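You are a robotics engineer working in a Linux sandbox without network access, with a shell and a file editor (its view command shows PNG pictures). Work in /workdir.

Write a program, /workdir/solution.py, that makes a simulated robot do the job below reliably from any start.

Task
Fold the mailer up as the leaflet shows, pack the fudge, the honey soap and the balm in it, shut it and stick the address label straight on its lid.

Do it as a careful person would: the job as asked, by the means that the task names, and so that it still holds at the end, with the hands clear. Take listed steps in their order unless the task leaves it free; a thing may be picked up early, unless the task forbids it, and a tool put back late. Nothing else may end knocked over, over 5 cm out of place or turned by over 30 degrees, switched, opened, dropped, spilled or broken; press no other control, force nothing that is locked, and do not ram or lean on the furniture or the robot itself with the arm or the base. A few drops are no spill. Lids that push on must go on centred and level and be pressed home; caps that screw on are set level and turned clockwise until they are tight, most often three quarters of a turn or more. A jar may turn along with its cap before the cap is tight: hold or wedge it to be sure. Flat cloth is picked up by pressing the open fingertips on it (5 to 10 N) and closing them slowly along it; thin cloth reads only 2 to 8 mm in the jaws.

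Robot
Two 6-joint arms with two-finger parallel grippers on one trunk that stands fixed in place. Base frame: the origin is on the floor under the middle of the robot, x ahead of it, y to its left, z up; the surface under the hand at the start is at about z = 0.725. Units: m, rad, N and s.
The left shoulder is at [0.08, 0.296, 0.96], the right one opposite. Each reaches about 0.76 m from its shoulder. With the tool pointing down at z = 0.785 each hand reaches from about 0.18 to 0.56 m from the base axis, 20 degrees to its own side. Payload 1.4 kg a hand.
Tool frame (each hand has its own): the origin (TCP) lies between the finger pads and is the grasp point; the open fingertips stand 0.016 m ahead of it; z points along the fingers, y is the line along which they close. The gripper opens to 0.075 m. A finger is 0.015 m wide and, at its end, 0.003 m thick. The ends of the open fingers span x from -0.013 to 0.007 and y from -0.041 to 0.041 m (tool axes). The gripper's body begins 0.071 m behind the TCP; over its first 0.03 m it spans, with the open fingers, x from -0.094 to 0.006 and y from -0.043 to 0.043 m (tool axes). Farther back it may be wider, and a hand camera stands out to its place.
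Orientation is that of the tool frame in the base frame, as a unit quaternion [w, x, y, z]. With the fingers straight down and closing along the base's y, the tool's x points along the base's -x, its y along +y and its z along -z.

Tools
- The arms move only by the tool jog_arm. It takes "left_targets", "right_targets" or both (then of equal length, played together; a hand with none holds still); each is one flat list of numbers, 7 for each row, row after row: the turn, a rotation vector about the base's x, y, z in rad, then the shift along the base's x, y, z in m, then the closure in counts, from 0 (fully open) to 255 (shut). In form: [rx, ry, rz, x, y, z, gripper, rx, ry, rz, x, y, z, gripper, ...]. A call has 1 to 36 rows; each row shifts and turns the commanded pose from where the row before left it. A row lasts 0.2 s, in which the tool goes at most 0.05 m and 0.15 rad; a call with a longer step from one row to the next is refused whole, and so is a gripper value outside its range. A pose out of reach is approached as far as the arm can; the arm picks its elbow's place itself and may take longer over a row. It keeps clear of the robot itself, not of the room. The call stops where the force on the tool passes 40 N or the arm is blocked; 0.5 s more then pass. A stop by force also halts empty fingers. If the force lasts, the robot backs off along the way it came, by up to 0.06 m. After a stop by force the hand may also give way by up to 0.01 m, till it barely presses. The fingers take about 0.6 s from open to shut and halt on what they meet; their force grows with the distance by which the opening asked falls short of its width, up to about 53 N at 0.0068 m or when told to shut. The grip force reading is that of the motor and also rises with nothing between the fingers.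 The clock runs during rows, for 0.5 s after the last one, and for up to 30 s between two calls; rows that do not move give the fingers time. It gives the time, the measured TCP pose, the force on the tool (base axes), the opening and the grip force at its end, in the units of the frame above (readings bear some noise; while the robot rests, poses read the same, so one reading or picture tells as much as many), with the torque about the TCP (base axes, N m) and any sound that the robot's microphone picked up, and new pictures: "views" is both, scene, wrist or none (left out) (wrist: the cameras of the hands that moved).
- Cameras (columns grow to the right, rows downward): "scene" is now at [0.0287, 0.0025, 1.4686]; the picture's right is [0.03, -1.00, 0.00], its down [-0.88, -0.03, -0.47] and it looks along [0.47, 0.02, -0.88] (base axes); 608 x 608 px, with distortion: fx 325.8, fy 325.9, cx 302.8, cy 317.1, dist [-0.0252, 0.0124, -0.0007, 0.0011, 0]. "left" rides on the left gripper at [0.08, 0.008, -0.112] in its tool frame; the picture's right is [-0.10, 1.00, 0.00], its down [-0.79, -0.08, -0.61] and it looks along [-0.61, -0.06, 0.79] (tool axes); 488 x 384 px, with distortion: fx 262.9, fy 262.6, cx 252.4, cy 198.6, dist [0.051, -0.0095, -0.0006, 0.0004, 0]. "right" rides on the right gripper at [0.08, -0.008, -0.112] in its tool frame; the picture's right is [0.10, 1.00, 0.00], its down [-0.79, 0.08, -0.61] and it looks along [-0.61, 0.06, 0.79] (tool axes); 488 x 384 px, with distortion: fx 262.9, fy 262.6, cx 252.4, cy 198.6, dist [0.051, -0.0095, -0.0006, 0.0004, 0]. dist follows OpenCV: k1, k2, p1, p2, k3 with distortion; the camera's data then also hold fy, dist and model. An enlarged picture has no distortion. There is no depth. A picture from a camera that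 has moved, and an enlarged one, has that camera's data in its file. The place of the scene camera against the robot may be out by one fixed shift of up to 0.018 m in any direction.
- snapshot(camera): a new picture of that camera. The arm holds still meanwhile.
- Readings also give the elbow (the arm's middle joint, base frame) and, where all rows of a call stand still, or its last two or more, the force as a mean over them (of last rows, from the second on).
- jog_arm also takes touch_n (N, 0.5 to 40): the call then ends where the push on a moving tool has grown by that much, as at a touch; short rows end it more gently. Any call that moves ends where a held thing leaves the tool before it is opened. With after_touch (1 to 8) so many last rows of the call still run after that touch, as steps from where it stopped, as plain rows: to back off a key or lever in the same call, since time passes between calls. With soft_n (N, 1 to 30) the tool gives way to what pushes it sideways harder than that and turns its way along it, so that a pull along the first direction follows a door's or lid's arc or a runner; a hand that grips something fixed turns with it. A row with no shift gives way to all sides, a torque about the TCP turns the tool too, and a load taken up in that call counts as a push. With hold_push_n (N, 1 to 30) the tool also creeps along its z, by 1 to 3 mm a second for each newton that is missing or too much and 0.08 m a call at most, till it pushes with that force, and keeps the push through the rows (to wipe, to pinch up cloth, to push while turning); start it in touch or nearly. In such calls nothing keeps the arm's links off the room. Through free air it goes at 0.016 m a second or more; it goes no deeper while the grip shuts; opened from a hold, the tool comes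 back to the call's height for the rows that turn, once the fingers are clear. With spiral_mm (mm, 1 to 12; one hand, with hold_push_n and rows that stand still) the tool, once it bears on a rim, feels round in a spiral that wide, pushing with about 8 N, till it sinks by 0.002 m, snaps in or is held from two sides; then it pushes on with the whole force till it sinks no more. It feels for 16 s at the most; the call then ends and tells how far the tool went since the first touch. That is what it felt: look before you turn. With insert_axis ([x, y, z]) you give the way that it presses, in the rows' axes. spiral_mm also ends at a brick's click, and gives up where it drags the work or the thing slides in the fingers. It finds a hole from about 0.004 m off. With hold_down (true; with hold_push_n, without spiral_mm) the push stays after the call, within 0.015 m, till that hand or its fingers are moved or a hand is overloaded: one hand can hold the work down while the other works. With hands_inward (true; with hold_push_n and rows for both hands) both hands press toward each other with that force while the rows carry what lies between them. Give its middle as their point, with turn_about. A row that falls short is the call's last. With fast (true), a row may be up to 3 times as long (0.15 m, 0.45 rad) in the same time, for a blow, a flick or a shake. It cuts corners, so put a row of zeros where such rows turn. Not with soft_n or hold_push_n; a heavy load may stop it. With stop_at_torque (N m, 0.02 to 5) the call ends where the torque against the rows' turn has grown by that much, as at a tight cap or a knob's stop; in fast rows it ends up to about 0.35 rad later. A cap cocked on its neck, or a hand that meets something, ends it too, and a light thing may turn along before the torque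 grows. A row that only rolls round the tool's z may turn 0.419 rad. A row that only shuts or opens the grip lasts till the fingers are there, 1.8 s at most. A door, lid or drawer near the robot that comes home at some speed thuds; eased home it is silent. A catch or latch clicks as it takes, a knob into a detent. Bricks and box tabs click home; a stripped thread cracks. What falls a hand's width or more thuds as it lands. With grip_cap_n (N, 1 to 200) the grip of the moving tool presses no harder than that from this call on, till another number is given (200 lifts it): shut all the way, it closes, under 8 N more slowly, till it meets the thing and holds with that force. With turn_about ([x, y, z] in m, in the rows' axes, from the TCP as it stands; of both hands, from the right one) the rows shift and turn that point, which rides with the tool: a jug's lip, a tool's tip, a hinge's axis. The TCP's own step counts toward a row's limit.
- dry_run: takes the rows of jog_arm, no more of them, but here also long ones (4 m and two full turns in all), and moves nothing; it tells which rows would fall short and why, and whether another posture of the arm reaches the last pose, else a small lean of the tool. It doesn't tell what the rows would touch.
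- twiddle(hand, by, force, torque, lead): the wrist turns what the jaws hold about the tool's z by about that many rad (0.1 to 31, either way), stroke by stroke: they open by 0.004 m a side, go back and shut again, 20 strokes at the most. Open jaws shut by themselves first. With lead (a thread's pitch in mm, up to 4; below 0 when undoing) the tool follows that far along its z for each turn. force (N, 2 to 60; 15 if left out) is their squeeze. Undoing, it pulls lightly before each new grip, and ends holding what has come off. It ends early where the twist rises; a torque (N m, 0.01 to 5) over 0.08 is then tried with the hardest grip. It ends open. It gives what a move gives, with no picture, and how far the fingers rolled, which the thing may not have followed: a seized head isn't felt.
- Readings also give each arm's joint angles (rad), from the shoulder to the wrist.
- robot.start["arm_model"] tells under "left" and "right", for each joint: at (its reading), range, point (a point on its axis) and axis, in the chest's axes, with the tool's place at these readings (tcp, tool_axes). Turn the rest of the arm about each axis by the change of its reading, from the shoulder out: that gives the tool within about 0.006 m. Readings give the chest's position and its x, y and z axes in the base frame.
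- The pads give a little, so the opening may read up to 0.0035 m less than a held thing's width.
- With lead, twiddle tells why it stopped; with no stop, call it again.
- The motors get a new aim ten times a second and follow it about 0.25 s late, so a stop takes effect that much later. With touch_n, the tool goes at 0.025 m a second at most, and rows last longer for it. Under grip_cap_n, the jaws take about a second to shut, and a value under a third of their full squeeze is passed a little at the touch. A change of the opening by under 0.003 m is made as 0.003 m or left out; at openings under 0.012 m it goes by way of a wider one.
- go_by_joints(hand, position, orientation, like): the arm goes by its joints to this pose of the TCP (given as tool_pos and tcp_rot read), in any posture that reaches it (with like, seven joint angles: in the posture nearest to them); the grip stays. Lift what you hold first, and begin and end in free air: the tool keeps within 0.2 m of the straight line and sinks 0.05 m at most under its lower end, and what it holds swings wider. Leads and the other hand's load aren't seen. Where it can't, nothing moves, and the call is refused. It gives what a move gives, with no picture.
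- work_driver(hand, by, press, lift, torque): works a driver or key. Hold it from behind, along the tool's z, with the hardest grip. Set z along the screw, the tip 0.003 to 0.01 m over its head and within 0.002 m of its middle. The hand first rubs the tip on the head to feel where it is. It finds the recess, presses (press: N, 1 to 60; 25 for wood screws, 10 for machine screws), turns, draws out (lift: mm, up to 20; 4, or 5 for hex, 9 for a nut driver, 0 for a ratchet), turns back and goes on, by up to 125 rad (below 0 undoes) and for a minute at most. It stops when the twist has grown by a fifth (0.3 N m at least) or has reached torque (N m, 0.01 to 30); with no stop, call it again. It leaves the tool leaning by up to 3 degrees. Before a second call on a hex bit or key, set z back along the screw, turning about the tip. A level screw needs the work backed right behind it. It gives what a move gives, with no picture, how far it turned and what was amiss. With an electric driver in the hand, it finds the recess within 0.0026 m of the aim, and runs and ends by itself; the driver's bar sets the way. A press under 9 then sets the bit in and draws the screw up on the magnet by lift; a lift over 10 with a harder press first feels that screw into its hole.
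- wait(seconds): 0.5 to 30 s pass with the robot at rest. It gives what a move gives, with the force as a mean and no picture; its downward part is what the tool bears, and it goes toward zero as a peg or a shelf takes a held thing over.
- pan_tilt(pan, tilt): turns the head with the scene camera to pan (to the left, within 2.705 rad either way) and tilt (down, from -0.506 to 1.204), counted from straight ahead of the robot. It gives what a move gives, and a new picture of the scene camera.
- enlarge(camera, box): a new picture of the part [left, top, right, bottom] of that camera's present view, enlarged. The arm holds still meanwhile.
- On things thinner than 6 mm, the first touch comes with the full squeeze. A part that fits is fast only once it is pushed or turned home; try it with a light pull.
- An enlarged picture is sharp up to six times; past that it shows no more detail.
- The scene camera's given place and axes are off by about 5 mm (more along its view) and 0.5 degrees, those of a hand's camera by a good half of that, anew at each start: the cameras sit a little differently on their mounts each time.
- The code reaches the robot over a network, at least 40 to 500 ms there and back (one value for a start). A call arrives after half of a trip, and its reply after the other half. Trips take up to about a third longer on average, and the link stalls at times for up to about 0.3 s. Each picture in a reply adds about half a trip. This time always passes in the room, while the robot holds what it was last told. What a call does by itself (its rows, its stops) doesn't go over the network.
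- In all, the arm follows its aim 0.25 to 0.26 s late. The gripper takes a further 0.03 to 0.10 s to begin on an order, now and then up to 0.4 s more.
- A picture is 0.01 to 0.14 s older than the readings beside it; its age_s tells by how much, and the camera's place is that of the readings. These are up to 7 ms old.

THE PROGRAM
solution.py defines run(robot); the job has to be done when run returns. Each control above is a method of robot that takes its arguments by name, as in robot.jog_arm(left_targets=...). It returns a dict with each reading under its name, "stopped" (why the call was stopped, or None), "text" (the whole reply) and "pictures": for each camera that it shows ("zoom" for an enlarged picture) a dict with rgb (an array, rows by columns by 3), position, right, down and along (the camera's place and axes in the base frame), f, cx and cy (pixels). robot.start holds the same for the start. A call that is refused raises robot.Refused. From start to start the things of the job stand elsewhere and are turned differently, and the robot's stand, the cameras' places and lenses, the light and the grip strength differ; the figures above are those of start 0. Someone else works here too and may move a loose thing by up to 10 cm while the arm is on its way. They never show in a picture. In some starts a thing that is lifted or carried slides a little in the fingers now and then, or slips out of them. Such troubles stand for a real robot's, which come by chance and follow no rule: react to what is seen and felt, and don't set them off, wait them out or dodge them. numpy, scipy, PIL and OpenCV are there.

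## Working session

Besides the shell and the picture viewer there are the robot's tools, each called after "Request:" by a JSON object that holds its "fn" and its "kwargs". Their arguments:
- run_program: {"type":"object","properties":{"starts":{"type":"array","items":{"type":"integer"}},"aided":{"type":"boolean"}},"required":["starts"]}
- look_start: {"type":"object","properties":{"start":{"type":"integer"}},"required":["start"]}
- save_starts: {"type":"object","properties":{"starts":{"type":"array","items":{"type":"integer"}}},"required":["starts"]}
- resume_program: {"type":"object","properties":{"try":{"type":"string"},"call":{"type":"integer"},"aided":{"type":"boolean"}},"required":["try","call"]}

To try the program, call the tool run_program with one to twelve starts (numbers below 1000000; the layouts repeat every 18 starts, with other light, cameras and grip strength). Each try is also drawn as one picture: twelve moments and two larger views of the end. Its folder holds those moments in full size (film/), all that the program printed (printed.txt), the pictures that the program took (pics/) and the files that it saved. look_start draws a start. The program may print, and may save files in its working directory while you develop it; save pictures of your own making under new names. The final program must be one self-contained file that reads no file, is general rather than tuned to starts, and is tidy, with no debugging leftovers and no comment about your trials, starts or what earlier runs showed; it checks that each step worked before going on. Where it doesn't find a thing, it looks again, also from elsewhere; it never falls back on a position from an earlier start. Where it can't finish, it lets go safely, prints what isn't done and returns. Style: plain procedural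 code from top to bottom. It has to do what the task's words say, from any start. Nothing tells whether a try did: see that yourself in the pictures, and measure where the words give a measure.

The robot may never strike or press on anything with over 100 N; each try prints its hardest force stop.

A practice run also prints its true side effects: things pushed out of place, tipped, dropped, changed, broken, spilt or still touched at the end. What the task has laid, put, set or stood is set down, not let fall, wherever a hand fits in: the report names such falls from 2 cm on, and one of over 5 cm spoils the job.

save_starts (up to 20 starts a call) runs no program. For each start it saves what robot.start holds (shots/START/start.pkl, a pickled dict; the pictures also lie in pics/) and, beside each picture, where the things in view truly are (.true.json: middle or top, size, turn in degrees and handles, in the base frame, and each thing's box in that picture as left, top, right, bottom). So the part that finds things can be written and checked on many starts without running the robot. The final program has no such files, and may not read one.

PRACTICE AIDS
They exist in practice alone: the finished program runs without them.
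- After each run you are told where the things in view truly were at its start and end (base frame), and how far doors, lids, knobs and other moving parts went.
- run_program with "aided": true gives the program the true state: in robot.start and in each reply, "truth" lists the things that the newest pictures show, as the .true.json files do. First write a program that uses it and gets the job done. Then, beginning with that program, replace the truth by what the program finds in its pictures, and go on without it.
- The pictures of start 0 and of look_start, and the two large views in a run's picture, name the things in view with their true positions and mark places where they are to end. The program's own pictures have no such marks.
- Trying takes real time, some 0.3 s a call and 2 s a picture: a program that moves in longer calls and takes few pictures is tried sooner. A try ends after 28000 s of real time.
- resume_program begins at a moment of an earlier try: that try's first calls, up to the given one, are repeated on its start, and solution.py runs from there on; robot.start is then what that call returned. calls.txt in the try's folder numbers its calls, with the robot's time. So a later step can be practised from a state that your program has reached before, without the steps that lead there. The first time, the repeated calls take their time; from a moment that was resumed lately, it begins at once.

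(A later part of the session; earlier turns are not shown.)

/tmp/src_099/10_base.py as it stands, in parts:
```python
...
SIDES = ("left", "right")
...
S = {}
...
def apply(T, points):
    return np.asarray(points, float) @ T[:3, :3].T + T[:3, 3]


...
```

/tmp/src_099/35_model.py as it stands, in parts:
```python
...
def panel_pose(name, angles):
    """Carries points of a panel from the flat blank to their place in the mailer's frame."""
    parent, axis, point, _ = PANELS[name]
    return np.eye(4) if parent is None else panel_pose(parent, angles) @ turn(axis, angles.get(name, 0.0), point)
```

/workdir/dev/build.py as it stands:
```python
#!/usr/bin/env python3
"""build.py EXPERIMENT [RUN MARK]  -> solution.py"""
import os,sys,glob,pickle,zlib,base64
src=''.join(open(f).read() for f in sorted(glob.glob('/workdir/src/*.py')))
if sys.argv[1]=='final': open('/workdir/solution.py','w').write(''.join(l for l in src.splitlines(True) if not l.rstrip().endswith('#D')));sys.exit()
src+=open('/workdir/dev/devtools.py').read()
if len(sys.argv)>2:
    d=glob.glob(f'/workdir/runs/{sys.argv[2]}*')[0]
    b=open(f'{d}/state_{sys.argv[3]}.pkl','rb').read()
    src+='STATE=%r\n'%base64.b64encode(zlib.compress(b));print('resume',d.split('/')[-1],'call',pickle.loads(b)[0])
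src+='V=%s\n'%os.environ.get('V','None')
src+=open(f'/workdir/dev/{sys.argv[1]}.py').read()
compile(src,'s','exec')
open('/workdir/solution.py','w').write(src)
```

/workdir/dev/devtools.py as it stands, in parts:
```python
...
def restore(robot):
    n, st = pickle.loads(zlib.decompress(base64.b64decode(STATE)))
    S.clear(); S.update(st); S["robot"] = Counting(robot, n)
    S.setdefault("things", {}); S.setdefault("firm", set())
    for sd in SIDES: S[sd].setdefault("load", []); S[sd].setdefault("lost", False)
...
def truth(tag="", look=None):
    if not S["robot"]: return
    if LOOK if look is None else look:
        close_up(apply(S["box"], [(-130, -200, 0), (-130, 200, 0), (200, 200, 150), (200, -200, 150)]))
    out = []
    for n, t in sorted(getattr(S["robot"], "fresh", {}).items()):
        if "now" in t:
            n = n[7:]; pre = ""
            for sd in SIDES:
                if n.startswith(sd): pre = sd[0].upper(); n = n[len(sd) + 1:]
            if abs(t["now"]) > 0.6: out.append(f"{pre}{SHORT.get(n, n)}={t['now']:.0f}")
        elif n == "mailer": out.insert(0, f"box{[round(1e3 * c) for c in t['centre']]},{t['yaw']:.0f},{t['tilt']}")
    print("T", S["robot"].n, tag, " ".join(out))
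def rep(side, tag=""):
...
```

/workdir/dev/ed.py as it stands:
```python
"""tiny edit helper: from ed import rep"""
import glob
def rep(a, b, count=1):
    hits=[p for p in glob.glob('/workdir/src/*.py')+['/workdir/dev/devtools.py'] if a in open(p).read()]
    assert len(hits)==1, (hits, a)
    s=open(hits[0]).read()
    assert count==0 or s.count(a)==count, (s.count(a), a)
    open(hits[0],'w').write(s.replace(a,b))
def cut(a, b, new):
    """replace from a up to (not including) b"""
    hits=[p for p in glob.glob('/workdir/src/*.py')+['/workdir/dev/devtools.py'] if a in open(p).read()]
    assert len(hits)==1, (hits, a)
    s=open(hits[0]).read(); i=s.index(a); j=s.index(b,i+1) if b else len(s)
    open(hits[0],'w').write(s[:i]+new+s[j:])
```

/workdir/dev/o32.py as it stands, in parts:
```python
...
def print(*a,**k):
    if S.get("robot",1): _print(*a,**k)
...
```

Request:
{"fn": "run_program", "kwargs": {"starts": [0,1,2,4,5,7], "aided": true}}

```text
start 0: the program ran to its end; ended at 1078 s after 623 calls; force stops 0; side effects: none; picture: runs/100_start0/film.png
truly, at the start (base frame, m): mailer middle [0.406, -0.031, 0.726], turned -90.0 degrees; fudge middle [0.55, 0.192, 0.734], turned 158.0 degrees; mailer inside top [0.41, -0.031, 0.728], turned -90.0 degrees; honey soap middle [0.38, 0.367, 0.734], turned -55.0 degrees; balm middle [0.502, 0.295, 0.734], turned 175.0 degrees; address label middle [0.464, -0.336, 0.8], turned -123.0 degrees; mailer left inner wall middle [0.405, 0.164, 0.726], turned to 0.0 degrees (shut 90.0, open 0.0); mailer left wall top middle [0.405, 0.129, 0.726], turned to 0.0 degrees (shut 90.0, open 0.0); mailer left outer wall middle [0.406, 0.094, 0.726], turned to -0.0 degrees (shut 90.0, open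 0.0); label feeder middle [0.498, -0.358, 0.762], turned -123.0 degrees; mailer left front ear middle [0.319, 0.084, 0.726], turned to -0.0 degrees (shut 90.0, open 0.0); mailer left back ear middle [0.492, 0.085, 0.726], turned to 0.0 degrees (shut 90.0, open 0.0); mailer left lid wing middle [0.58, 0.075, 0.726], turned to 0.0 degrees (shut 90.0, open 0.0); mailer front wall middle [0.318, -0.031, 0.726], turned to 0.0 degrees (shut 90.0, open 0.0); mailer right inner wall middle [0.406, -0.225, 0.726], turned to 0.0 degrees (shut 90.0, open 0.0); mailer back wall middle [0.494, -0.03, 0.726], turned to -0.0 degrees (shut 90.0, open 0.0)
truly, at the end (base frame, m): mailer middle [0.406, 0.007, 0.726], turned -99.0 degrees; balm middle [0.422, 0.055, 0.737], turned 76.0 degrees; address label middle [0.405, -0.014, 0.79], turned -99.0 degrees; label feeder middle [0.498, -0.358, 0.762], turned -123.0 degrees
truly, parts that move: mailer left inner wall turns from 90 (shut) to 0 (open) degrees: 0 at the start, 0 to 117.8 on the way, 88.6 at the end; mailer left wall top turns from 90 (shut) to 0 (open) degrees: 0 at the start, 0 to 95 on the way, 90.8 at the end; mailer left outer wall turns from 90 (shut) to 0 (open) degrees: -0 at the start, -0 to 90.4 on the way, 89.6 at the end; mailer left front ear turns from 90 (shut) to 0 (open) degrees: -0 at the start, -22.1 to 148.6 on the way, 89.5 at the end; mailer left back ear turns from 90 (shut) to 0 (open) degrees: 0 at the start, -27.9 to 151.1 on the way, 89.5 at the end; mailer left lid wing turns from 90 (shut) to 0 (open) degrees: 0 at the start, 0 to 162.6 on the way, 95.3 at the end; mailer front wall turns from 90 (shut) to 0 (open) degrees: 0 at the start, 0 to 144.4 on the way, 89.4 at the end; mailer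 right inner wall turns from 90 (shut) to 0 (open) degrees: 0 at the start, -0.1 to 102.5 on the way, 87.9 at the end
ALL DONE

start 1: the program ran to its end; ended at 736 s after 437 calls; force stops 0; side effects: none; picture: runs/100_start1/film.png
truly, at the start (base frame, m): mailer middle [0.337, -0.008, 0.726], turned -115.0 degrees; fudge middle [0.491, 0.413, 0.734], turned 173.0 degrees; mailer inside top [0.341, -0.009, 0.728], turned -115.0 degrees; honey soap middle [0.326, 0.395, 0.734], turned 41.0 degrees; balm middle [0.422, 0.311, 0.734], turned -79.0 degrees; address label middle [0.413, -0.265, 0.8], turned -107.0 degrees; mailer right outer wall middle [0.284, -0.121, 0.727], turned to 0.0 degrees (shut 90.0, open 0.0); mailer back wall middle [0.417, -0.045, 0.726], turned to 0.0 degrees (shut 90.0, open 0.0); mailer right back ear middle [0.367, -0.149, 0.727], turned to 0.0 degrees (shut 90.0, open 0.0); mailer right wall top middle [0.269, -0.152, 0.727], turned to 0.0 degrees (shut 90.0, open 0.0); mailer front wall middle [0.258, 0.03, 0.726], turned to 0.0 degrees (shut 90.0, open 0.0); mailer right front ear middle [0.21, -0.075, 0.727], turned to -0.0 degrees (shut 90.0, open 0.0); mailer right inner wall middle [0.255, -0.183, 0.727], turned to 0.0 degrees (shut 90.0, open 0.0); mailer left front ear middle [0.308, 0.133, 0.727], turned to 0.0 degrees (shut 90.0, open 0.0); mailer lid middle [0.495, -0.082, 0.727], turned to 0.0 degrees (shut 90.0, open 0.0); mailer right lid wing middle [0.451, -0.177, 0.727], turned to -0.0 degrees (shut 90.0, open 0.0)
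truly, at the end (base frame, m): mailer middle [0.416, 0.036, 0.726], turned -86.0 degrees; fudge middle [0.424, -0.011, 0.737], turned -175.0 degrees; mailer inside top [0.42, 0.036, 0.728], turned -86.0 degrees; honey soap middle [0.326, 0.395, 0.734], turned 41.0 degrees; balm middle [0.396, 0.485, 0.734], turned -109.0 degrees; address label middle [0.413, -0.265, 0.8], turned -107.0 degrees; label feeder middle [0.451, -0.277, 0.762], turned -107.0 degrees; mailer left lid wing middle [0.477, 0.144, 0.844], turned to 25.1 degrees (shut 90.0, open 0.0); mailer left wall top middle [0.409, 0.126, 0.79], turned to 83.1 degrees (shut 90.0, open 0.0); mailer left outer wall middle [0.408, 0.129, 0.758], turned to 89.6 degrees (shut 90.0, open 0.0); mailer left inner wall middle [0.409, 0.122, 0.759], turned to 96.2 degrees (shut 90.0, open 0.0)
truly, parts that move: mailer right outer wall turns from 90 (shut) to 0 (open) degrees: 0 at the start, 0 to 90.4 on the way, 89.6 at the end; mailer back wall turns from 90 (shut) to 0 (open) degrees: 0 at the start, -0.1 to 146 on the way, 89.3 at the end; mailer right back ear turns from 90 (shut) to 0 (open) degrees: 0 at the start, -11 to 149.3 on the way, 89.5 at the end; mailer right wall top turns from 90 (shut) to 0 (open) degrees: 0 at the start, 0 to 99.3 on the way, 93.3 at the end; mailer front wall turns from 90 (shut) to 0 (open) degrees: 0 at the start, 0 to 138.8 on the way, 89.4 at the end; mailer right front ear turns from 90 (shut) to 0 (open) degrees: -0 at the start, -8 to 146.3 on the way, 89.5 at the end; mailer right inner wall turns from 90 (shut) to 0 (open) degrees: 0 at the start, -0.1 to 108.3 on the way, 86.1 at the end; mailer left front ear turns from 90 (shut) to 0 (open) degrees: 0 at the start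, -8 to 153.2 on the way, 89.5 at the end
FAILED fudge the fudge is not seen in its place

start 2: the program ran to its end; ended at 1034 s after 617 calls; force stops 1, the hardest at 43 N; side effects: gift lid is still touched; gift flap is still touched; gift left dust is still touched; picture: runs/100_start2/film.png
truly, at the start (base frame, m): mailer middle [0.371, -0.03, 0.726], turned -70.0 degrees; fudge middle [0.318, 0.319, 0.734], turned 156.0 degrees; mailer inside top [0.375, -0.029, 0.728], turned -70.0 degrees; honey soap middle [0.419, 0.416, 0.734], turned 41.0 degrees; balm middle [0.516, 0.304, 0.734], turned -77.0 degrees; address label middle [0.325, -0.293, 0.8], turned -122.0 degrees; mailer front wall middle [0.289, -0.06, 0.726], turned to 0.0 degrees (shut 90.0, open 0.0); mailer left front ear middle [0.251, 0.048, 0.726], turned to -0.0 degrees (shut 90.0, open 0.0); mailer left inner wall middle [0.305, 0.152, 0.726], turned to 0.0 degrees (shut 90.0, open 0.0); mailer left outer wall middle [0.329, 0.087, 0.726], turned to -0.0 degrees (shut 90.0, open 0.0); mailer right front ear middle [0.329, -0.168, 0.726], turned to -0.0 degrees (shut 90.0, open 0.0); mailer left wall top middle [0.317, 0.12, 0.726], turned to 0.0 degrees (shut 90.0, open 0.0); mailer left back ear middle [0.414, 0.107, 0.726], turned to 0.0 degrees (shut 90.0, open 0.0); mailer right outer wall middle [0.414, -0.148, 0.726], turned to -0.0 degrees (shut 90.0, open 0.0); mailer back wall middle [0.454, 0.0, 0.726], turned to -0.0 degrees (shut 90.0, open 0.0); mailer right wall top middle [0.426, -0.181, 0.726], turned to 0.0 degrees (shut 90.0, open 0.0)
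truly, at the end (base frame, m): mailer middle [0.371, 0.007, 0.726], turned -94.0 degrees; fudge middle [0.371, -0.04, 0.737], turned 177.0 degrees; honey soap middle [0.376, 0.006, 0.737], turned -3.0 degrees; balm middle [0.382, 0.053, 0.737], turned -173.0 degrees; address label middle [0.325, -0.293, 0.8], turned -122.0 degrees; mailer tuck flap middle [0.361, 0.008, 0.877], turned to 97.5 degrees (shut 90.0, open 0.0); mailer lid middle [0.405, 0.005, 0.84], turned to 21.1 degrees (shut 90.0, open 0.0); mailer left lid wing middle [0.389, 0.086, 0.832], turned to 95.3 degrees (shut 90.0, open 0.0); mailer right lid wing middle [0.378, -0.076, 0.832], turned to 89.0 degrees (shut 90.0, open 0.0); mailer left wall top middle [0.377, 0.097, 0.79], turned to 88.4 degrees (shut 90.0, open 0.0); mailer right wall top middle [0.364, -0.083, 0.79], turned to 88.2 degrees (shut 90.0, open 0.0); mailer left inner wall middle [0.376, 0.093, 0.759], turned to 90.9 degrees (shut 90.0, open 0.0); mailer left outer wall middle [0.377, 0.1, 0.758], turned to 89.6 degrees (shut 90.0, open 0.0); mailer back wall middle [0.426, 0.003, 0.758], turned to 90.9 degrees (shut 90.0, open 0.0); mailer front wall middle [0.314, 0.011, 0.758], turned to 89.7 degrees (shut 90.0, open 0.0); mailer right inner wall middle [0.365, -0.079, 0.759], turned to 91.1 degrees (shut 90.0, open 0.0)
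truly, parts that move: mailer front wall turns from 90 (shut) to 0 (open) degrees: 0 at the start, 0 to 140.1 on the way, 89.7 at the end; mailer left front ear turns from 90 (shut) to 0 (open) degrees: -0 at the start, -10.7 to 148.2 on the way, 89.8 at the end; mailer left inner wall turns from 90 (shut) to 0 (open) degrees: 0 at the start, 0 to 112.4 on the way, 90.9 at the end; mailer left outer wall turns from 90 (shut) to 0 (open) degrees: -0 at the start, -0 to 90.4 on the way, 89.6 at the end; mailer right front ear turns from 90 (shut) to 0 (open) degrees: -0 at the start, -10.7 to 150.3 on the way, 89.5 at the end; mailer left wall top turns from 90 (shut) to 0 (open) degrees: 0 at the start, 0 to 93.4 on the way, 88.4 at the end; mailer left back ear turns from 90 (shut) to 0 (open) degrees: 0 at the start, -27.9 to 149.4 on the way, 89.9 at the end; mailer right outer wall turns from 90 (shut) to 0 (open) degrees: -0 at the start, -0 to 90.5 on the way, 89.6 at the end
FAILED shut stopped in row 3 (right hand): the force on the tool passed its limit at 43 N (the readings are from

start 4: the program ran to its end; ended at 785 s after 436 calls; force stops 0; side effects: none; picture: runs/100_start4/film.png
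truly, at the start (base frame, m): mailer middle [0.419, 0.044, 0.726], turned -95.0 degrees; fudge middle [0.51, 0.509, 0.734], turned 154.0 degrees; mailer inside top [0.423, 0.043, 0.728], turned -95.0 degrees; honey soap middle [0.605, 0.284, 0.734], turned 11.0 degrees; balm middle [0.405, 0.397, 0.734], turned 101.0 degrees; address label middle [0.572, -0.241, 0.8], turned -61.0 degrees; mailer right front ear middle [0.323, -0.063, 0.726], turned to -0.0 degrees (shut 90.0, open 0.0); mailer front wall middle [0.332, 0.051, 0.726], turned to 0.0 degrees (shut 90.0, open 0.0); mailer right outer wall middle [0.408, -0.081, 0.726], turned to -0.0 degrees (shut 90.0, open 0.0); mailer right wall top middle [0.405, -0.116, 0.726], turned to 0.0 degrees (shut 90.0, open 0.0); mailer right inner wall middle [0.403, -0.15, 0.726], turned to 0.0 degrees (shut 90.0, open 0.0); mailer left front ear middle [0.342, 0.166, 0.726], turned to -0.0 degrees (shut 90.0, open 0.0); mailer right back ear middle [0.496, -0.078, 0.726], turned to 0.0 degrees (shut 90.0, open 0.0); mailer back wall middle [0.507, 0.036, 0.726], turned to -0.0 degrees (shut 90.0, open 0.0); mailer left inner wall middle [0.435, 0.237, 0.726], turned to 0.0 degrees (shut 90.0, open 0.0); mailer left wall top middle [0.433, 0.203, 0.726], turned to 0.0 degrees (shut 90.0, open 0.0)
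truly, at the end (base frame, m): mailer middle [0.418, 0.082, 0.726], turned -83.0 degrees; fudge middle [0.429, 0.034, 0.737], turned -172.0 degrees; mailer inside top [0.422, 0.082, 0.728], turned -83.0 degrees; honey soap middle [0.52, 0.381, 0.734], turned 1.0 degrees; balm middle [0.405, 0.397, 0.734], turned 101.0 degrees; address label middle [0.572, -0.241, 0.8], turned -61.0 degrees; mailer left lid wing middle [0.475, 0.192, 0.844], turned to 24.8 degrees (shut 90.0, open 0.0); mailer left wall top middle [0.407, 0.171, 0.789], turned to 92.6 degrees (shut 90.0, open 0.0); mailer left outer wall middle [0.406, 0.174, 0.758], turned to 89.6 degrees (shut 90.0, open 0.0); mailer left inner wall middle [0.407, 0.167, 0.758], turned to 86.8 degrees (shut 90.0, open 0.0)
truly, parts that move: mailer right front ear turns from 90 (shut) to 0 (open) degrees: -0 at the start, -21 to 148.6 on the way, 89.5 at the end; mailer front wall turns from 90 (shut) to 0 (open) degrees: 0 at the start, 0 to 144 on the way, 89.3 at the end; mailer right outer wall turns from 90 (shut) to 0 (open) degrees: -0 at the start, -0 to 90.4 on the way, 89.6 at the end; mailer right wall top turns from 90 (shut) to 0 (open) degrees: 0 at the start, 0 to 99.4 on the way, 93.8 at the end; mailer right inner wall turns from 90 (shut) to 0 (open) degrees: 0 at the start, -0.1 to 111.4 on the way, 85.5 at the end; mailer left front ear turns from 90 (shut) to 0 (open) degrees: -0 at the start, -21 to 148.3 on the way, 89.5 at the end; mailer right back ear turns from 90 (shut) to 0 (open) degrees: 0 at the start, -8.8 to 149.4 on the way, 89.5 at the end; mailer back wall turns from 90 (shut) to 0 (open) degrees: -0 at the start, -0.1 to 144.6 on the way, 89.2 at the end
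FAILED fudge the fudge is not seen in its place

start 5: the program ran to its end; ended at 89 s after 60 calls; force stops 0; side effects: none; picture: runs/100_start5/film.png
truly, at the start (base frame, m): mailer middle [0.306, -0.028, 0.726], turned -120.0 degrees; fudge middle [0.445, 0.267, 0.734], turned 16.0 degrees; mailer inside top [0.309, -0.03, 0.728], turned -120.0 degrees; honey soap middle [0.288, 0.272, 0.734], turned 141.0 degrees; balm middle [0.5, 0.152, 0.734], turned 79.0 degrees; address label middle [0.359, -0.339, 0.8], turned -110.0 degrees; mailer back wall middle [0.382, -0.072, 0.726], turned to -0.0 degrees (shut 90.0, open 0.0); mailer right back ear middle [0.323, -0.171, 0.726], turned to 0.0 degrees (shut 90.0, open 0.0); mailer right outer wall middle [0.243, -0.137, 0.726], turned to -0.0 degrees (shut 90.0, open 0.0); mailer front wall middle [0.23, 0.016, 0.726], turned to 0.0 degrees (shut 90.0, open 0.0); mailer lid middle [0.457, -0.116, 0.726], turned to -0.0 degrees (shut 90.0, open 0.0); mailer right wall top middle [0.226, -0.167, 0.726], turned to 0.0 degrees (shut 90.0, open 0.0); mailer left back ear middle [0.438, 0.028, 0.726], turned to 0.0 degrees (shut 90.0, open 0.0); mailer right front ear middle [0.173, -0.084, 0.726], turned to -0.0 degrees (shut 90.0, open 0.0); mailer right lid wing middle [0.404, -0.207, 0.726], turned to 0.0 degrees (shut 90.0, open 0.0); mailer left outer wall middle [0.368, 0.08, 0.726], turned to -0.0 degrees (shut 90.0, open 0.0)
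truly, at the end (base frame, m): mailer middle [0.306, -0.028, 0.726], turned -120.0 degrees; fudge middle [0.445, 0.267, 0.734], turned 16.0 degrees; mailer inside top [0.309, -0.03, 0.728], turned -120.0 degrees; honey soap middle [0.233, 0.245, 0.734], turned 145.0 degrees; balm middle [0.5, 0.152, 0.734], turned 79.0 degrees; address label middle [0.359, -0.339, 0.8], turned -110.0 degrees; label feeder middle [0.397, -0.353, 0.762], turned -110.0 degrees; mailer right inner wall middle [0.209, -0.196, 0.726], turned to 0.0 degrees (shut 90.0, open 0.0); mailer right lid wing middle [0.404, -0.207, 0.726], turned to 0.0 degrees (shut 90.0, open 0.0); mailer right back ear middle [0.323, -0.171, 0.726], turned to 0.0 degrees (shut 90.0, open 0.0); mailer right wall top middle [0.226, -0.167, 0.726], turned to 0.0 degrees (shut 90.0, open 0.0); mailer right outer wall middle [0.243, -0.137, 0.726], turned to -0.0 degrees (shut 90.0, open 0.0); mailer left inner wall middle [0.403, 0.14, 0.726], turned to 0.0 degrees (shut 90.0, open 0.0)
truly, parts that move: mailer back wall turns from 90 (shut) to 0 (open) degrees: -0 at the start, -0 to -0 on the way, -0 at the end; mailer right back ear turns from 90 (shut) to 0 (open) degrees: 0 at the start, 0 to 0 on the way, 0 at the end; mailer right outer wall turns from 90 (shut) to 0 (open) degrees: -0 at the start, -0 to -0 on the way, -0 at the end; mailer front wall turns from 90 (shut) to 0 (open) degrees: 0 at the start, 0 to 0 on the way, 0 at the end; mailer lid turns from 90 (shut) to 0 (open) degrees: -0 at the start, -0 to -0 on the way, -0 at the end; mailer right wall top turns from 90 (shut) to 0 (open) degrees: 0 at the start, 0 to 0 on the way, 0 at the end; mailer left back ear turns from 90 (shut) to 0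 (open) degrees: 0 at the start, 0 to 0 on the way, 0 at the end; mailer right front ear turns from 90 (shut) to 0 (open) degrees: -0 at the start, -0 to -0 on the way, -0 at the end
FAILED ready the soap is out of reach

start 7: the program ran to its end; ended at 569 s after 352 calls; force stops 0; side effects: none; picture: runs/100_start7/film.png
truly, at the start (base frame, m): mailer middle [0.317, -0.015, 0.726], turned -88.0 degrees; fudge middle [0.572, 0.225, 0.734], turned -130.0 degrees; mailer inside top [0.321, -0.015, 0.728], turned -88.0 degrees; honey soap middle [0.409, 0.222, 0.734], turned 0.0 degrees; balm middle [0.288, 0.313, 0.734], turned -154.0 degrees; address label middle [0.557, -0.433, 0.8], turned -54.0 degrees; mailer left inner wall middle [0.311, 0.179, 0.726], turned to 0.0 degrees (shut 90.0, open 0.0); mailer left wall top middle [0.312, 0.145, 0.726], turned to 0.0 degrees (shut 90.0, open 0.0); mailer right outer wall middle [0.321, -0.14, 0.726], turned to -0.0 degrees (shut 90.0, open 0.0); mailer left outer wall middle [0.313, 0.11, 0.726], turned to -0.0 degrees (shut 90.0, open 0.0); mailer right back ear middle [0.407, -0.127, 0.726], turned to 0.0 degrees (shut 90.0, open 0.0); mailer back wall middle [0.405, -0.012, 0.726], turned to -0.0 degrees (shut 90.0, open 0.0); mailer right wall top middle [0.322, -0.174, 0.726], turned to 0.0 degrees (shut 90.0, open 0.0); mailer left back ear middle [0.4, 0.103, 0.726], turned to 0.0 degrees (shut 90.0, open 0.0); mailer right front ear middle [0.234, -0.132, 0.726], turned to -0.0 degrees (shut 90.0, open 0.0); mailer front wall middle [0.23, -0.017, 0.726], turned to 0.0 degrees (shut 90.0, open 0.0)
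truly, at the end (base frame, m): mailer middle [0.372, -0.024, 0.726], turned -81.0 degrees; fudge middle [0.572, 0.294, 0.734], turned 179.0 degrees; mailer inside top [0.376, -0.023, 0.728], turned -81.0 degrees; honey soap middle [0.417, 0.304, 0.734], turned -1.0 degrees; balm middle [0.288, 0.313, 0.734], turned -154.0 degrees; address label middle [0.557, -0.433, 0.8], turned -54.0 degrees; mailer right inner wall middle [0.402, -0.215, 0.739], turned to 0.0 degrees (shut 90.0, open 0.0); label feeder middle [0.59, -0.409, 0.762], turned -54.0 degrees; mailer right wall top middle [0.397, -0.181, 0.734], turned to 0.5 degrees (shut 90.0, open 0.0); mailer right front ear middle [0.351, -0.12, 0.759], turned to 84.9 degrees (shut 90.0, open 0.0); mailer right outer wall middle [0.391, -0.147, 0.73], turned to 6.8 degrees (shut 90.0, open 0.0); mailer left wall top middle [0.351, 0.107, 0.78], turned to 39.0 degrees (shut 90.0, open 0.0); mailer right lid wing middle [0.483, -0.112, 0.835], turned to 0.2 degrees (shut 90.0, open 0.0); mailer left lid wing middle [0.441, 0.091, 0.841], turned to 28.6 degrees (shut 90.0, open 0.0)
truly, parts that move: mailer left inner wall turns from 90 (shut) to 0 (open) degrees: 0 at the start, -0.1 to 115.5 on the way, 69.2 at the end; mailer left wall top turns from 90 (shut) to 0 (open) degrees: 0 at the start, 0 to 74.9 on the way, 39 at the end; mailer right outer wall turns from 90 (shut) to 0 (open) degrees: -0 at the start, -0 to 22.1 on the way, 6.8 at the end; mailer left outer wall turns from 90 (shut) to 0 (open) degrees: -0 at the start, -0.3 to 90.5 on the way, 51.9 at the end; mailer right back ear turns from 90 (shut) to 0 (open) degrees: 0 at the start, -11.6 to 147.1 on the way, 84.2 at the end; mailer back wall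 turns from 90 (shut) to 0 (open) degrees: -0 at the start, -0.1 to 146.3 on the way, 80.9 at the end; mailer right wall top turns from 90 (shut) to 0 (open) degrees: 0 at the start, 0 to 1.2 on the way, 0.5 at the end; mailer left back ear turns from 90 (shut) to 0 (open) degrees: 0 at the start, -27.1 to 150.5 on the way, 86.6 at the end
FAILED lside the left tabs did not click home
```

View /workdir/runs/100_start0/film.png

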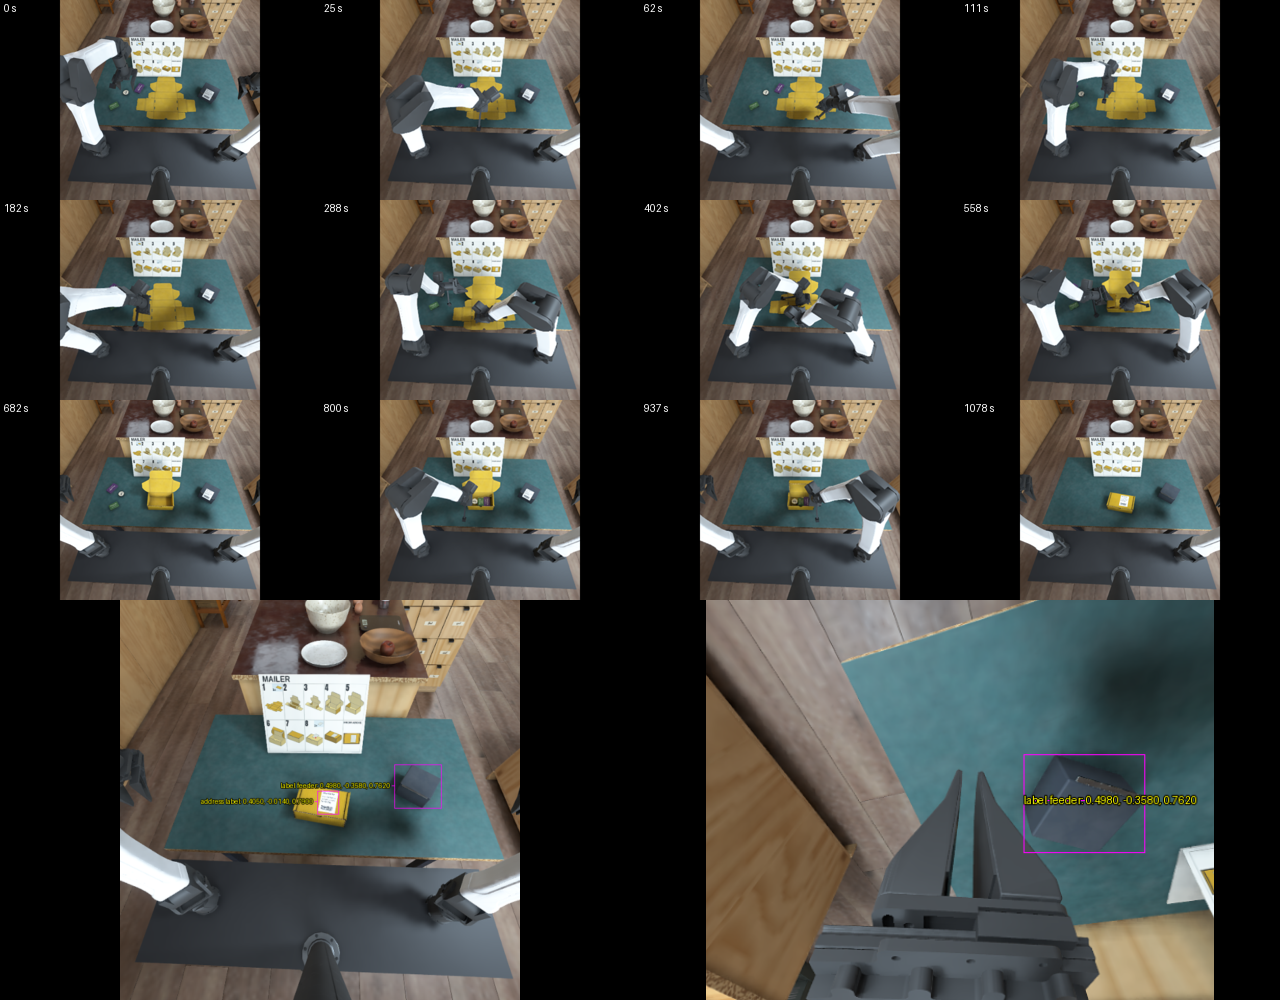

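```bash
cd /workdir; cat /tmp/m1.txt /tmp/m2.txt; F='s/ (Lbe|Lfe|Rbe|Rfe|Lw|L)=-?[0-9]+//g; s/box\[[^]]*\],//'; echo; awk '/MARK shut/{f=1} f' runs/100_start0/log.txt | cut -c1-200; for s in 7; do echo == $s; awk '/MARK rears/{f=1} f' runs/100_start$s/log.txt | sed -E "$F" | cut -c1-170 | sed -n '10,70p'; done
```

```text
back 33 19.004626989364624
front 164 18.294363975524902
rears 144 30.33142066001892
pack 341 9.68572998046875
tuck 170 18.778563261032104
lside 72 28.94243884086609
rside 119 17.115575075149536
rwing 138 16.316081762313843
lwing 137 20.43641948699951
shut 294 36.74576449394226

cpu 1.3 MARK shut call 573 t 1003.7
   found label [ 484.  -337.8] -34 0.91
   detour right (0, 0, 60) (0.5,) 23 22
   hover label 0.68 [-4.6 -3.   3. ] (-15, -1) 15 30
   LAB 580 around [-0.9  0.2  1.5] 18.8 (array([ 110. , -329.9,   75.5]), -24, 0, [0.799, 0.801])
   LAB 583 lifted [ 2.2  1.5 -1.4] 0.4 (array([ 109. , -330. ,  121.5]), -24, 22, [0.831, 0.861])
   LAB 586 above [-0.4 -2.4  1.8] 0.4 (array([  7.4, -21.1,  96.5]), 0, 36, [0.797, 0.845])
   LAB 591 pinned [ 0.3 -2.6  0.4] 0.4 (array([  3.3, -20.7,  71.5]), 0, 2, [0.789, 0.804])
   detour right (-70, 140, 0) (0, 1) 2 -3
   [SHORT] 595 right row 9 (row 9: the arm would meet the other arm; short by 0.007 m and 0.035 rad)
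   LAB 599 left [ 0.5 -0.4 -0.3] 8.6 (array([  2.3, -20.9,  65.5]), 0, 2, [0.788, 0.791])
   LAB 623 pressed [ 0.2 -1.   0.4] 8.6 (array([  2.3, -20.9,  65.5]), 0, 2, [0.788, 0.791])
cpu 3.1 MARK label call 623 t 1077.9
== 7
   lowered L [-16.  161.2  88.7] aim[-15.  157.6  93.2] F[0.1 0.9 1.4] w0.0 R [-60.  -40.6  26.4] aim[-64.9 -52.   18. ] F[ 0.9  0.8 11.2] w2.2 T 300  -90,0 B=80 F=90 Li=
   look 0.0012 False
   raised L [-13.3 130.4 112.3] aim[-12.7 127.9 114.4] F[ 2.5  0.9 -3.7] w0.0 R [-58.5 -37.2  27.1] aim[-63.8 -48.8  18. ] F[-0.1  1.8 10.4] w2.2 T 303  -90,0 F=90 Li=4 L
  SEEN  [395.1  -7.3] 2.0 lw=29 b=81 l=-26 f=93 rfe=88 rbe=92 lfe=88 lbe=90 lo=70 lt=4 li=6
   (88, 20, 16) L [-11.6  83.4  77.8] aim[-9.8 80.7 75.7] F[-0.9  5.3  3.7] w74.2 T 304  -90,0 F=90 Li=13 Lo=90 Lt=16 Ro=9
   (91, 42, 20) L [ 4.1 71.3 64.6] aim[ 6.6 69.1 65.9] F[ 2.6  1.  -0.8] w68.3 T 305  -90,0 F=90 Li=20 Lo=90 Lt=47 Ro=9
   (91, 55, 38) L [16.9 67.6 51.6] aim[20.4 65.4 53.9] F[ 1.5 -0.2  0.7] w61.6 T 306  -91,0 B=80 F=90 Li=24 Lo=90 Lt=71 Ro=9
   (91, 68, 50) L [27.7 69.2 40. ] aim[31.2 67.2 40.5] F[-1.7  2.5  4.2] w52.9 T 307  -91,0 B=81 F=90 Li=44 Lo=90 Lt=75 Ro=9
   (91, 78, 66) L [34.2 75.  28.7] aim[36.  74.  28.5] F[-3.   2.2  2.8] w37.5 T 308  -92,0 B=81 F=90 Li=75 Lo=88 Lt=71 Ro=9
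   (91, 77, 86) L [35.6 81.5 25.6] aim[34.8 82.  22.7] F[-1.7  1.7  3.9] w23.8 T 309  -92,0 B=81 F=90 Li=94 Lo=90 Lt=70 Ro=9
   [stop] 310 stopped in row 2 (left hand): the held thing left the tool; the commanded pose is now the measured one
   (90, 72, 102) L [34.4 86.4 23.8] aim[30.2 88.2 18.9] F[0.6 0.5 3.2] w14.0 T 311  -91,0 B=82 F=90 Li=114 Lo=90 Lt=64 Ro=9
   look 0.0064 False
   squeezed L [31.6 89.4 24.4] aim[29.8 92.7 22.6] F[ 2.3 -1.1 -0.6] w11.1 T 319  -91,0 B=82 F=86 Li=115 Lo=90 Lt=64
   ('squeezed', 10) L [31.6 89.  24.7] aim[29.8 92.7 22.6] F[ 0.6 -1.3 -0.1] w11.1 T 320  -91,0 B=82 F=86 Li=115 Lo=90 Lt=64
   1.5 L [31.8 88.  24.5] aim[29.9 90.4 21.2] F[-1.1  2.   3.7] w10.8 T 321  -91,0 B=82 F=86 Li=116 Lo=90 Lt=64
   3.0 L [31.2 88.4 22.4] aim[28.2 91.3 18.1] F[-1.5  2.9  8.1] w11.1 T 322  -91,0 B=82 F=86 Li=115 Lo=90 Lt=64
   4.5 L [31.5 88.5 21.8] aim[26.5 92.3 14.9] F[-4.   3.3 13.5] w11.1 T 323  -91,0 B=82 F=86 Li=114 Lo=90 Lt=66
   6.0 L [31.7 88.7 21.5] aim[24.7 93.2 11.8] F[-3.2  2.9 15.8] w11.1 T 324  -91,0 B=82 F=86 Li=113 Lo=90 Lt=67
   7.5 L [32.5 89.4 20.8] aim[23.  94.2  8.6] F[-5.8  5.6 19.2] w11.6 T 325  -91,0 B=82 F=86 Li=110 Lo=90 Lt=70
   freed L [33.6 87.  21.7] aim[23.  94.2  8.6] F[-4.7 -0.4 15.1] w17.8 T 326  -91,1 B=82 F=86 Li=110 Lo=90 Lt=69
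   9.0 L [34.4 86.5 21.5] aim[21.2 95.1  5.5] F[-7.4  1.5 21.5] w17.8 T 327  -91,0 B=82 F=86 Li=109 Lo=90 Lt=69
   10.5 L [34.  86.8 20.6] aim[19.5 96.1  2.4] F[-6.6  2.1 23.4] w17.8 T 328  -92,0 B=82 F=85 Li=109 Lo=90 Lt=70
   12.0 L [34.6 87.7 19.9] aim[17.7 97.1 -0.7] F[-10.3   1.2  29.8] w18.1 T 329  -92,0 B=82 F=85 Li=109 Lo=90 Lt=70
   ('squeezed', 25) L [37.2 87.5 21.8] aim[17.7 97.1 -0.7] F[-5.9  3.8 24.4] w11.3 T 330  -91,0 B=83 F=85 Li=110 Lo=90 Lt=70
   freed L [38.  85.3 22. ] aim[17.7 97.1 -0.7] F[-6.5  1.2 25.1] w18.6 T 331  -91,0 B=83 F=85 Li=109 Lo=90 Lt=70
   13.5 L [37.7 85.2 21.8] aim[15.9 98.1 -3.7] F[-6.7 -1.7 25.8] w18.6 T 332  -91,0 B=83 F=85 Li=109 Lo=90 Lt=70
   15.0 L [37.6 85.2 20.7] aim[15.3 98.4 -5.8] F[-7.7 -0.6 27.9] w18.6 T 333  -91,0 B=83 F=85 Li=109 Lo=90 Lt=70
   ('squeezed', 50) L [39.1 82.9 20.6] aim[15.3 98.4 -5.8] F[-3.4  5.5 28.9] w9.5 T 334  -90,0 B=82 F=85 Li=112 Lo=90 Lt=68
   freed L [41.  81.7 21.8] aim[15.3 98.4 -5.8] F[-4.9 -0.6 25.8] w18.4 T 335  -91,2 B=82 F=85 Li=109 Lo=90 Lt=70
   16.5 L [40.5 79.7 20.7] aim[15.3 98.4 -7.3] F[-6.5 -1.2 27.2] w18.4 T 336  -91,0 B=82 F=85 Li=109 Lo=90 Lt=70
   ('squeezed', 6) L [40.1 82.7 20.5] aim[15.3 98.4 -7.3] F[-5.   2.3 29. ] w11.6 T 337  -91,0 B=82 F=85 Li=110 Lo=90 Lt=69
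   freed L [41.3 82.3 21.8] aim[15.3 98.4 -7.3] F[-5.4 -1.8 25.8] w17.5 T 338  -91,1 B=82 F=85 Li=109 Lo=90 Lt=70
   18.0 L [41.1 82.5 19.8] aim[15.3 98.4 -8.8] F[-8.3 -0.2 28.1] w17.5 T 339  -91,1 B=82 F=85 Li=108 Lo=90 Lt=70
   ('squeezed', 50) L [42.  81.4 20.5] aim[15.3 98.4 -8.8] F[-6.6  5.3 28.9] w9.2 T 340  -90,0 B=83 F=85 Li=111 Lo=90 Lt=69
   freed L [41.9 80.1 20.3] aim[15.3 98.4 -8.8] F[-5.4 -0.9 27.6] w18.4 T 341  -91,1 B=82 F=85 Li=106 Lo=90 Lt=71
   home L [42.5 79.5 20.8] aim[15.3 98.4 -8.8] F[-5.8 -1.1 27.9] w18.4 T 342  -91,1 B=82 F=85 Li=106 Lo=90 Lt=71
   detour left (0, 0, 60) (0, 1) 19 13
   look 0.0927 False
   look 0.0595 True
  SEEN  [378.8 -29.5] 11.1 lw=28 b=83 l=-26 f=88 rfe=88 rbe=93 lfe=88 lbe=90 lo=91 lt=90 li=90
T 350  -81,0 Lt=39 Ro=7
clicks 0
FAILED lside the left tabs did not click home
T 351  -81,0 Lt=39 Ro=7
```

```bash
cd /workdir/dev && python - <<'E'
from ed import *
rep('''    print("T", S["robot"].n, tag, " ".join(out))''','''    F = getattr(S["robot"], "fresh", {})
    for sd in SIDES:
        a = [F.get(f"mailer {sd} {k}", {}).get("now") for k in ("outer wall", "wall top", "inner wall")]
        if None not in a and a[2] > 60 and f"{sd} inner" not in S["firm"]:
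            p = apply(panel_pose("left inner", dict(zip(("left outer", "left top", "left inner"), a))), (0, 227, 1.5)); out.append(f"TAB{a} {p[1]:.2f} {p[2]:.2f}")
    print("T", S["robot"].n, tag, " ".join(out))''')
rep('''    n, st = pickle.loads(zlib.decompress(base64.b64decode(STATE)))
''','''    n, st = min((pickle.loads(zlib.decompress(base64.b64decode(b))) for b in STATE),
                key=lambda s: np.abs(np.subtract(s[1]["reply"]["left_joint angles"], robot.start["left_joint angles"])).sum() + abs(s[1]["reply"]["t"] - robot.start["t"]))
''')
s=open('build.py').read()
i=s.index("    d=glob.glob");j=s.index("src+='V=")
s=s[:i]+'''    B=[]
    for run,mark in zip(sys.argv[2::2],sys.argv[3::2]):
        d=glob.glob(f'/workdir/runs/{run}*')[0]
        b=open(f'{d}/state_{mark}.pkl','rb').read();B.append(base64.b64encode(zlib.compress(b)));print('resume',d.split('/')[-1],'call',pickle.loads(b)[0])
    src+='STATE=%r\\n'%B
'''+s[j:]
open('build.py','w').write(s)
E
cd ..; V='("lside",1)' python dev/build.py r 100_start7 rears; F='s/ (Lbe|Lfe|Rbe|Rfe|Lw|L)=-?[0-9]+//g; s/box\[[^]]*\],//'; for s in 0 1 2 4; do echo == $s; grep -E "squeezed|freed|click|home" runs/100_start$s/log.txt | sed -E "$F; s/ aim\[[^]]*\]//; s/\[[-0-9. ]*\] F/F/; s/ T [0-9]+  [-0-9,]+//" | cut -c1-120; done
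```

```text
resume 100_start7 call 258
== 0
   squeezed L F[0.  0.2 0.5] w9.1 B=82 F=87 Li=118 Lo=90 Lt=62
   ('squeezed', 10) L F[-1.  -0.7  0.6] w9.1 B=82 F=87 Li=118 Lo=90 Lt=62
   freed L F[-4.9 -0.3 14.6] w18.4 B=82 F=87 Li=107 Lo=90 Lt=72
   [note] 337 heard: click, click
   home L F[-9.4  0.1 28.1] w18.6 B=88 F=88 Li=85 Lo=90 Lt=95
clicks 2
   [note] 372 heard: click, click
   squeezed R F[0.8 0.3 0.9] w11.2 B=89 F=89 Li=86 Ri=99 Ro=90 Rt=82
   ('squeezed', 10) R F[0.1 0.1 1.4] w11.2 B=89 F=89 Li=86 Ri=99 Ro=90 Rt=82
   freed R F[-1.7  0.1 15.2] w18.1 B=89 F=89 Li=86 Ri=86 Ro=90 Rt=94
   home R F[-7.3 -0.6 27.5] w18.2 B=89 F=89 Li=86 Ri=86 Ro=90 Rt=94
clicks 2
== 1
   squeezed L F[ 0.4  1.  -0.5] w11.5 B=82 F=84 Li=114 Lo=90 Lt=66
   ('squeezed', 10) L F[0.5 0.7 0.4] w11.5 B=82 F=84 Li=114 Lo=90 Lt=66
   freed L F[-1.6 -1.1 10.9] w19.0 B=82 F=83 Li=100 Lo=90 Lt=71
   ('squeezed', 25) L F[-8.2  3.9 27.9] w15.2 B=83 F=83 Li=102 Lo=91 Lt=70
   freed L F[-3.1 -0.8 15.9] w18.2 B=82 F=82 Li=96 Lo=89 Lt=75
   ('squeezed', 50) L F[-5.   4.5 28.3] w9.0 B=82 F=82 Li=111 Lo=90 Lt=70
   freed L F[-4.2 -1.2 24.7] w18.0 B=83 F=83 Li=103 Lo=90 Lt=76
   [note] 354 heard: click, click
   home L F[-4.2 -0.7 26.1] w18.0 B=88 F=88 Li=97 Lo=90 Lt=84
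clicks 2
   squeezed R F[0.3 0.8 2.4] w10.0 B=88 F=88 Li=96 Ri=107 Ro=90 Rt=73
   ('squeezed', 10) R F[-0.   1.2  0.9] w10.0 B=88 F=88 Li=96 Ri=107 Ro=90 Rt=73
   [note] 398 heard: click, click
   freed R F[-3.5  0.8 17.3] w18.2 B=89 F=89 Li=96 Ri=88 Ro=90 Rt=93
   home R F[-10.7  -0.3  30. ] w18.7 B=89 F=89 Li=96 Ri=86 Ro=90 Rt=95
clicks 2
== 2
   squeezed L F[-0.7  1.4  3.2] w10.0 B=82 F=84 Li=112 Lo=90 Lt=68
   ('squeezed', 10) L F[-0.6  1.4  3.7] w10.0 B=82 F=84 Li=112 Lo=90 Lt=68
   freed L F[-2.3  0.4 13.4] w18.1 B=83 F=84 Li=107 Lo=90 Lt=72
   [note] 371 heard: click, click
   home L F[-9.8  0.8 31.1] w18.4 B=88 F=88 Li=87 Lo=90 Lt=93
clicks 2
   squeezed R F[-0.5 -0.4  0.5] w9.6 B=88 F=88 Li=88 Ri=112 Ro=90 Rt=68
   ('squeezed', 10) R F[-0.7 -0.8  0.3] w9.6 B=88 F=88 Li=88 Ri=112 Ro=90 Rt=68
   [note] 418 heard: click, click
   freed R F[-3.3 -0.6 14.8] w17.5 B=89 F=89 Li=88 Ri=99 Ro=90 Rt=81
   home R F[-8.7 -0.6 27.9] w17.8 B=89 F=89 Li=88 Ri=87 Ro=90 Rt=93
clicks 2
== 4
   squeezed L F[-2.2  2.6  5.2] w10.1 B=82 F=87 Li=116 Lo=90 Lt=64
   ('squeezed', 10) L F[-2.1  1.6  6.5] w10.1 B=82 F=87 Li=116 Lo=90 Lt=64
   [note] 347 heard: click, click
   freed L F[-4.9 -1.4 18.4] w18.2 B=88 F=88 Li=99 Lo=90 Lt=80
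   home L F[-11.    2.3  31.1] w18.4 B=88 F=88 Li=86 Lo=90 Lt=94
clicks 2
   squeezed R F[-1.4 -1.2  2.6] w10.4 B=88 F=88 Li=87 Ri=111 Ro=90 Rt=69
   ('squeezed', 10) R F[-1.4 -0.8  2.9] w10.4 B=88 F=88 Li=87 Ri=111 Ro=90 Rt=69
   [note] 402 heard: click, click
   freed R F[-3.2  0.7 17.2] w17.9 B=89 F=89 Li=87 Ri=86 Ro=90 Rt=95
   home R F[-9.5 -1.6 29.9] w18.2 B=89 F=89 Li=87 Ri=85 Ro=90 Rt=95
clicks 2
```

Request:
{"fn": "resume_program", "kwargs": {"try": "100_start7", "call": 258, "aided": true}}

```text
start 7: the program ran to its end; ended at 534 s after 69 calls; force stops 1, the hardest at 41 N; side effects: gift left side is still touched; gift left inner is still touched; gift left roll is still touched; picture: runs/101_start7/film.png
truly, at the start (base frame, m): mailer middle [0.317, -0.015, 0.726], turned -88.0 degrees; fudge middle [0.572, 0.225, 0.734], turned -130.0 degrees; mailer inside top [0.321, -0.015, 0.728], turned -88.0 degrees; honey soap middle [0.409, 0.222, 0.734], turned 0.0 degrees; balm middle [0.288, 0.313, 0.734], turned -154.0 degrees; address label middle [0.557, -0.433, 0.8], turned -54.0 degrees; mailer left inner wall middle [0.311, 0.179, 0.726], turned to 0.0 degrees (shut 90.0, open 0.0); mailer left wall top middle [0.312, 0.145, 0.726], turned to 0.0 degrees (shut 90.0, open 0.0); mailer right outer wall middle [0.321, -0.14, 0.726], turned to -0.0 degrees (shut 90.0, open 0.0); mailer left outer wall middle [0.313, 0.11, 0.726], turned to -0.0 degrees (shut 90.0, open 0.0); mailer right back ear middle [0.407, -0.127, 0.726], turned to 0.0 degrees (shut 90.0, open 0.0); mailer back wall middle [0.405, -0.012, 0.726], turned to -0.0 degrees (shut 90.0, open 0.0); mailer right wall top middle [0.322, -0.174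, 0.726], turned to 0.0 degrees (shut 90.0, open 0.0); mailer left back ear middle [0.4, 0.103, 0.726], turned to 0.0 degrees (shut 90.0, open 0.0); mailer right front ear middle [0.234, -0.132, 0.726], turned to -0.0 degrees (shut 90.0, open 0.0); mailer front wall middle [0.23, -0.017, 0.726], turned to 0.0 degrees (shut 90.0, open 0.0)
truly, at the end (base frame, m): mailer middle [0.405, -0.018, 0.728], turned -90.0 degrees; fudge middle [0.572, 0.294, 0.734], turned 179.0 degrees; mailer inside top [0.409, -0.018, 0.729], turned -90.0 degrees; honey soap middle [0.417, 0.304, 0.734], turned -1.0 degrees; balm middle [0.288, 0.313, 0.734], turned -154.0 degrees; address label middle [0.557, -0.433, 0.8], turned -54.0 degrees; mailer left back ear middle [0.44, 0.072, 0.762], turned to 90.9 degrees (shut 90.0, open 0.0); mailer left inner wall middle [0.405, 0.068, 0.762], turned to 108.9 degrees (shut 90.0, open 0.0); mailer left outer wall middle [0.405, 0.075, 0.759], turned to 90.3 degrees (shut 90.0, open 0.0); mailer left wall top middle [0.404, 0.072, 0.792], turned to 68.8 degrees (shut 90.0, open 0.0); mailer back wall middle [0.465, -0.018, 0.76], turned to 82.3 degrees (shut 90.0, open 0.0); mailer left lid wing middle [0.487, 0.084, 0.845], turned to 28.6 degrees (shut 90.0, open 0.0); mailer front wall middle [0.344, -0.017, 0.757], turned to 84.3 degrees (shut 90.0, open 0.0); mailer lid middle [0.496, -0.018, 0.839], turned to -23.5 degrees (shut 90.0, open 0.0); mailer right back ear middle [0.439, -0.11, 0.762], turned to 84.4 degrees (shut 90.0, open 0.0); mailer right front ear middle [0.369, -0.11, 0.759], turned to 85.2 degrees (shut 90.0, open 0.0)
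truly, parts that move: mailer left inner wall turns from 90 (shut) to 0 (open) degrees: 0 at the start, 0 to 115.7 on the way, 108.9 at the end; mailer left wall top turns from 90 (shut) to 0 (open) degrees: 0 at the start, 0 to 74.8 on the way, 68.8 at the end; mailer right outer wall turns from 90 (shut) to 0 (open) degrees: -0 at the start, -0 to 23.2 on the way, 8.9 at the end; mailer left outer wall turns from 90 (shut) to 0 (open) degrees: -0 at the start, -0 to 90.4 on the way, 90.3 at the end; mailer right back ear turns from 90 (shut) to 0 (open) degrees: 0 at the start, -11.6 to 147.1 on the way, 84.4 at the end; mailer back wall turns from 90 (shut) to 0 (open) degrees: -0 at the start, -0.1 to 146.3 on the way, 82.3 at the end; mailer right wall top turns from 90 (shut) to 0 (open) degrees: 0 at the start, 0 to 0.4 on the way, 0.4 at the end; mailer left back ear turns from 90 (shut) to 0 (open) degrees: 0 at the start, -27.1 to 150.7 on the way, 90.9 at the end
FAILED lside stopped in row 1 (left hand): the force on the tool passed its limit at 41 N (the readings are from
```

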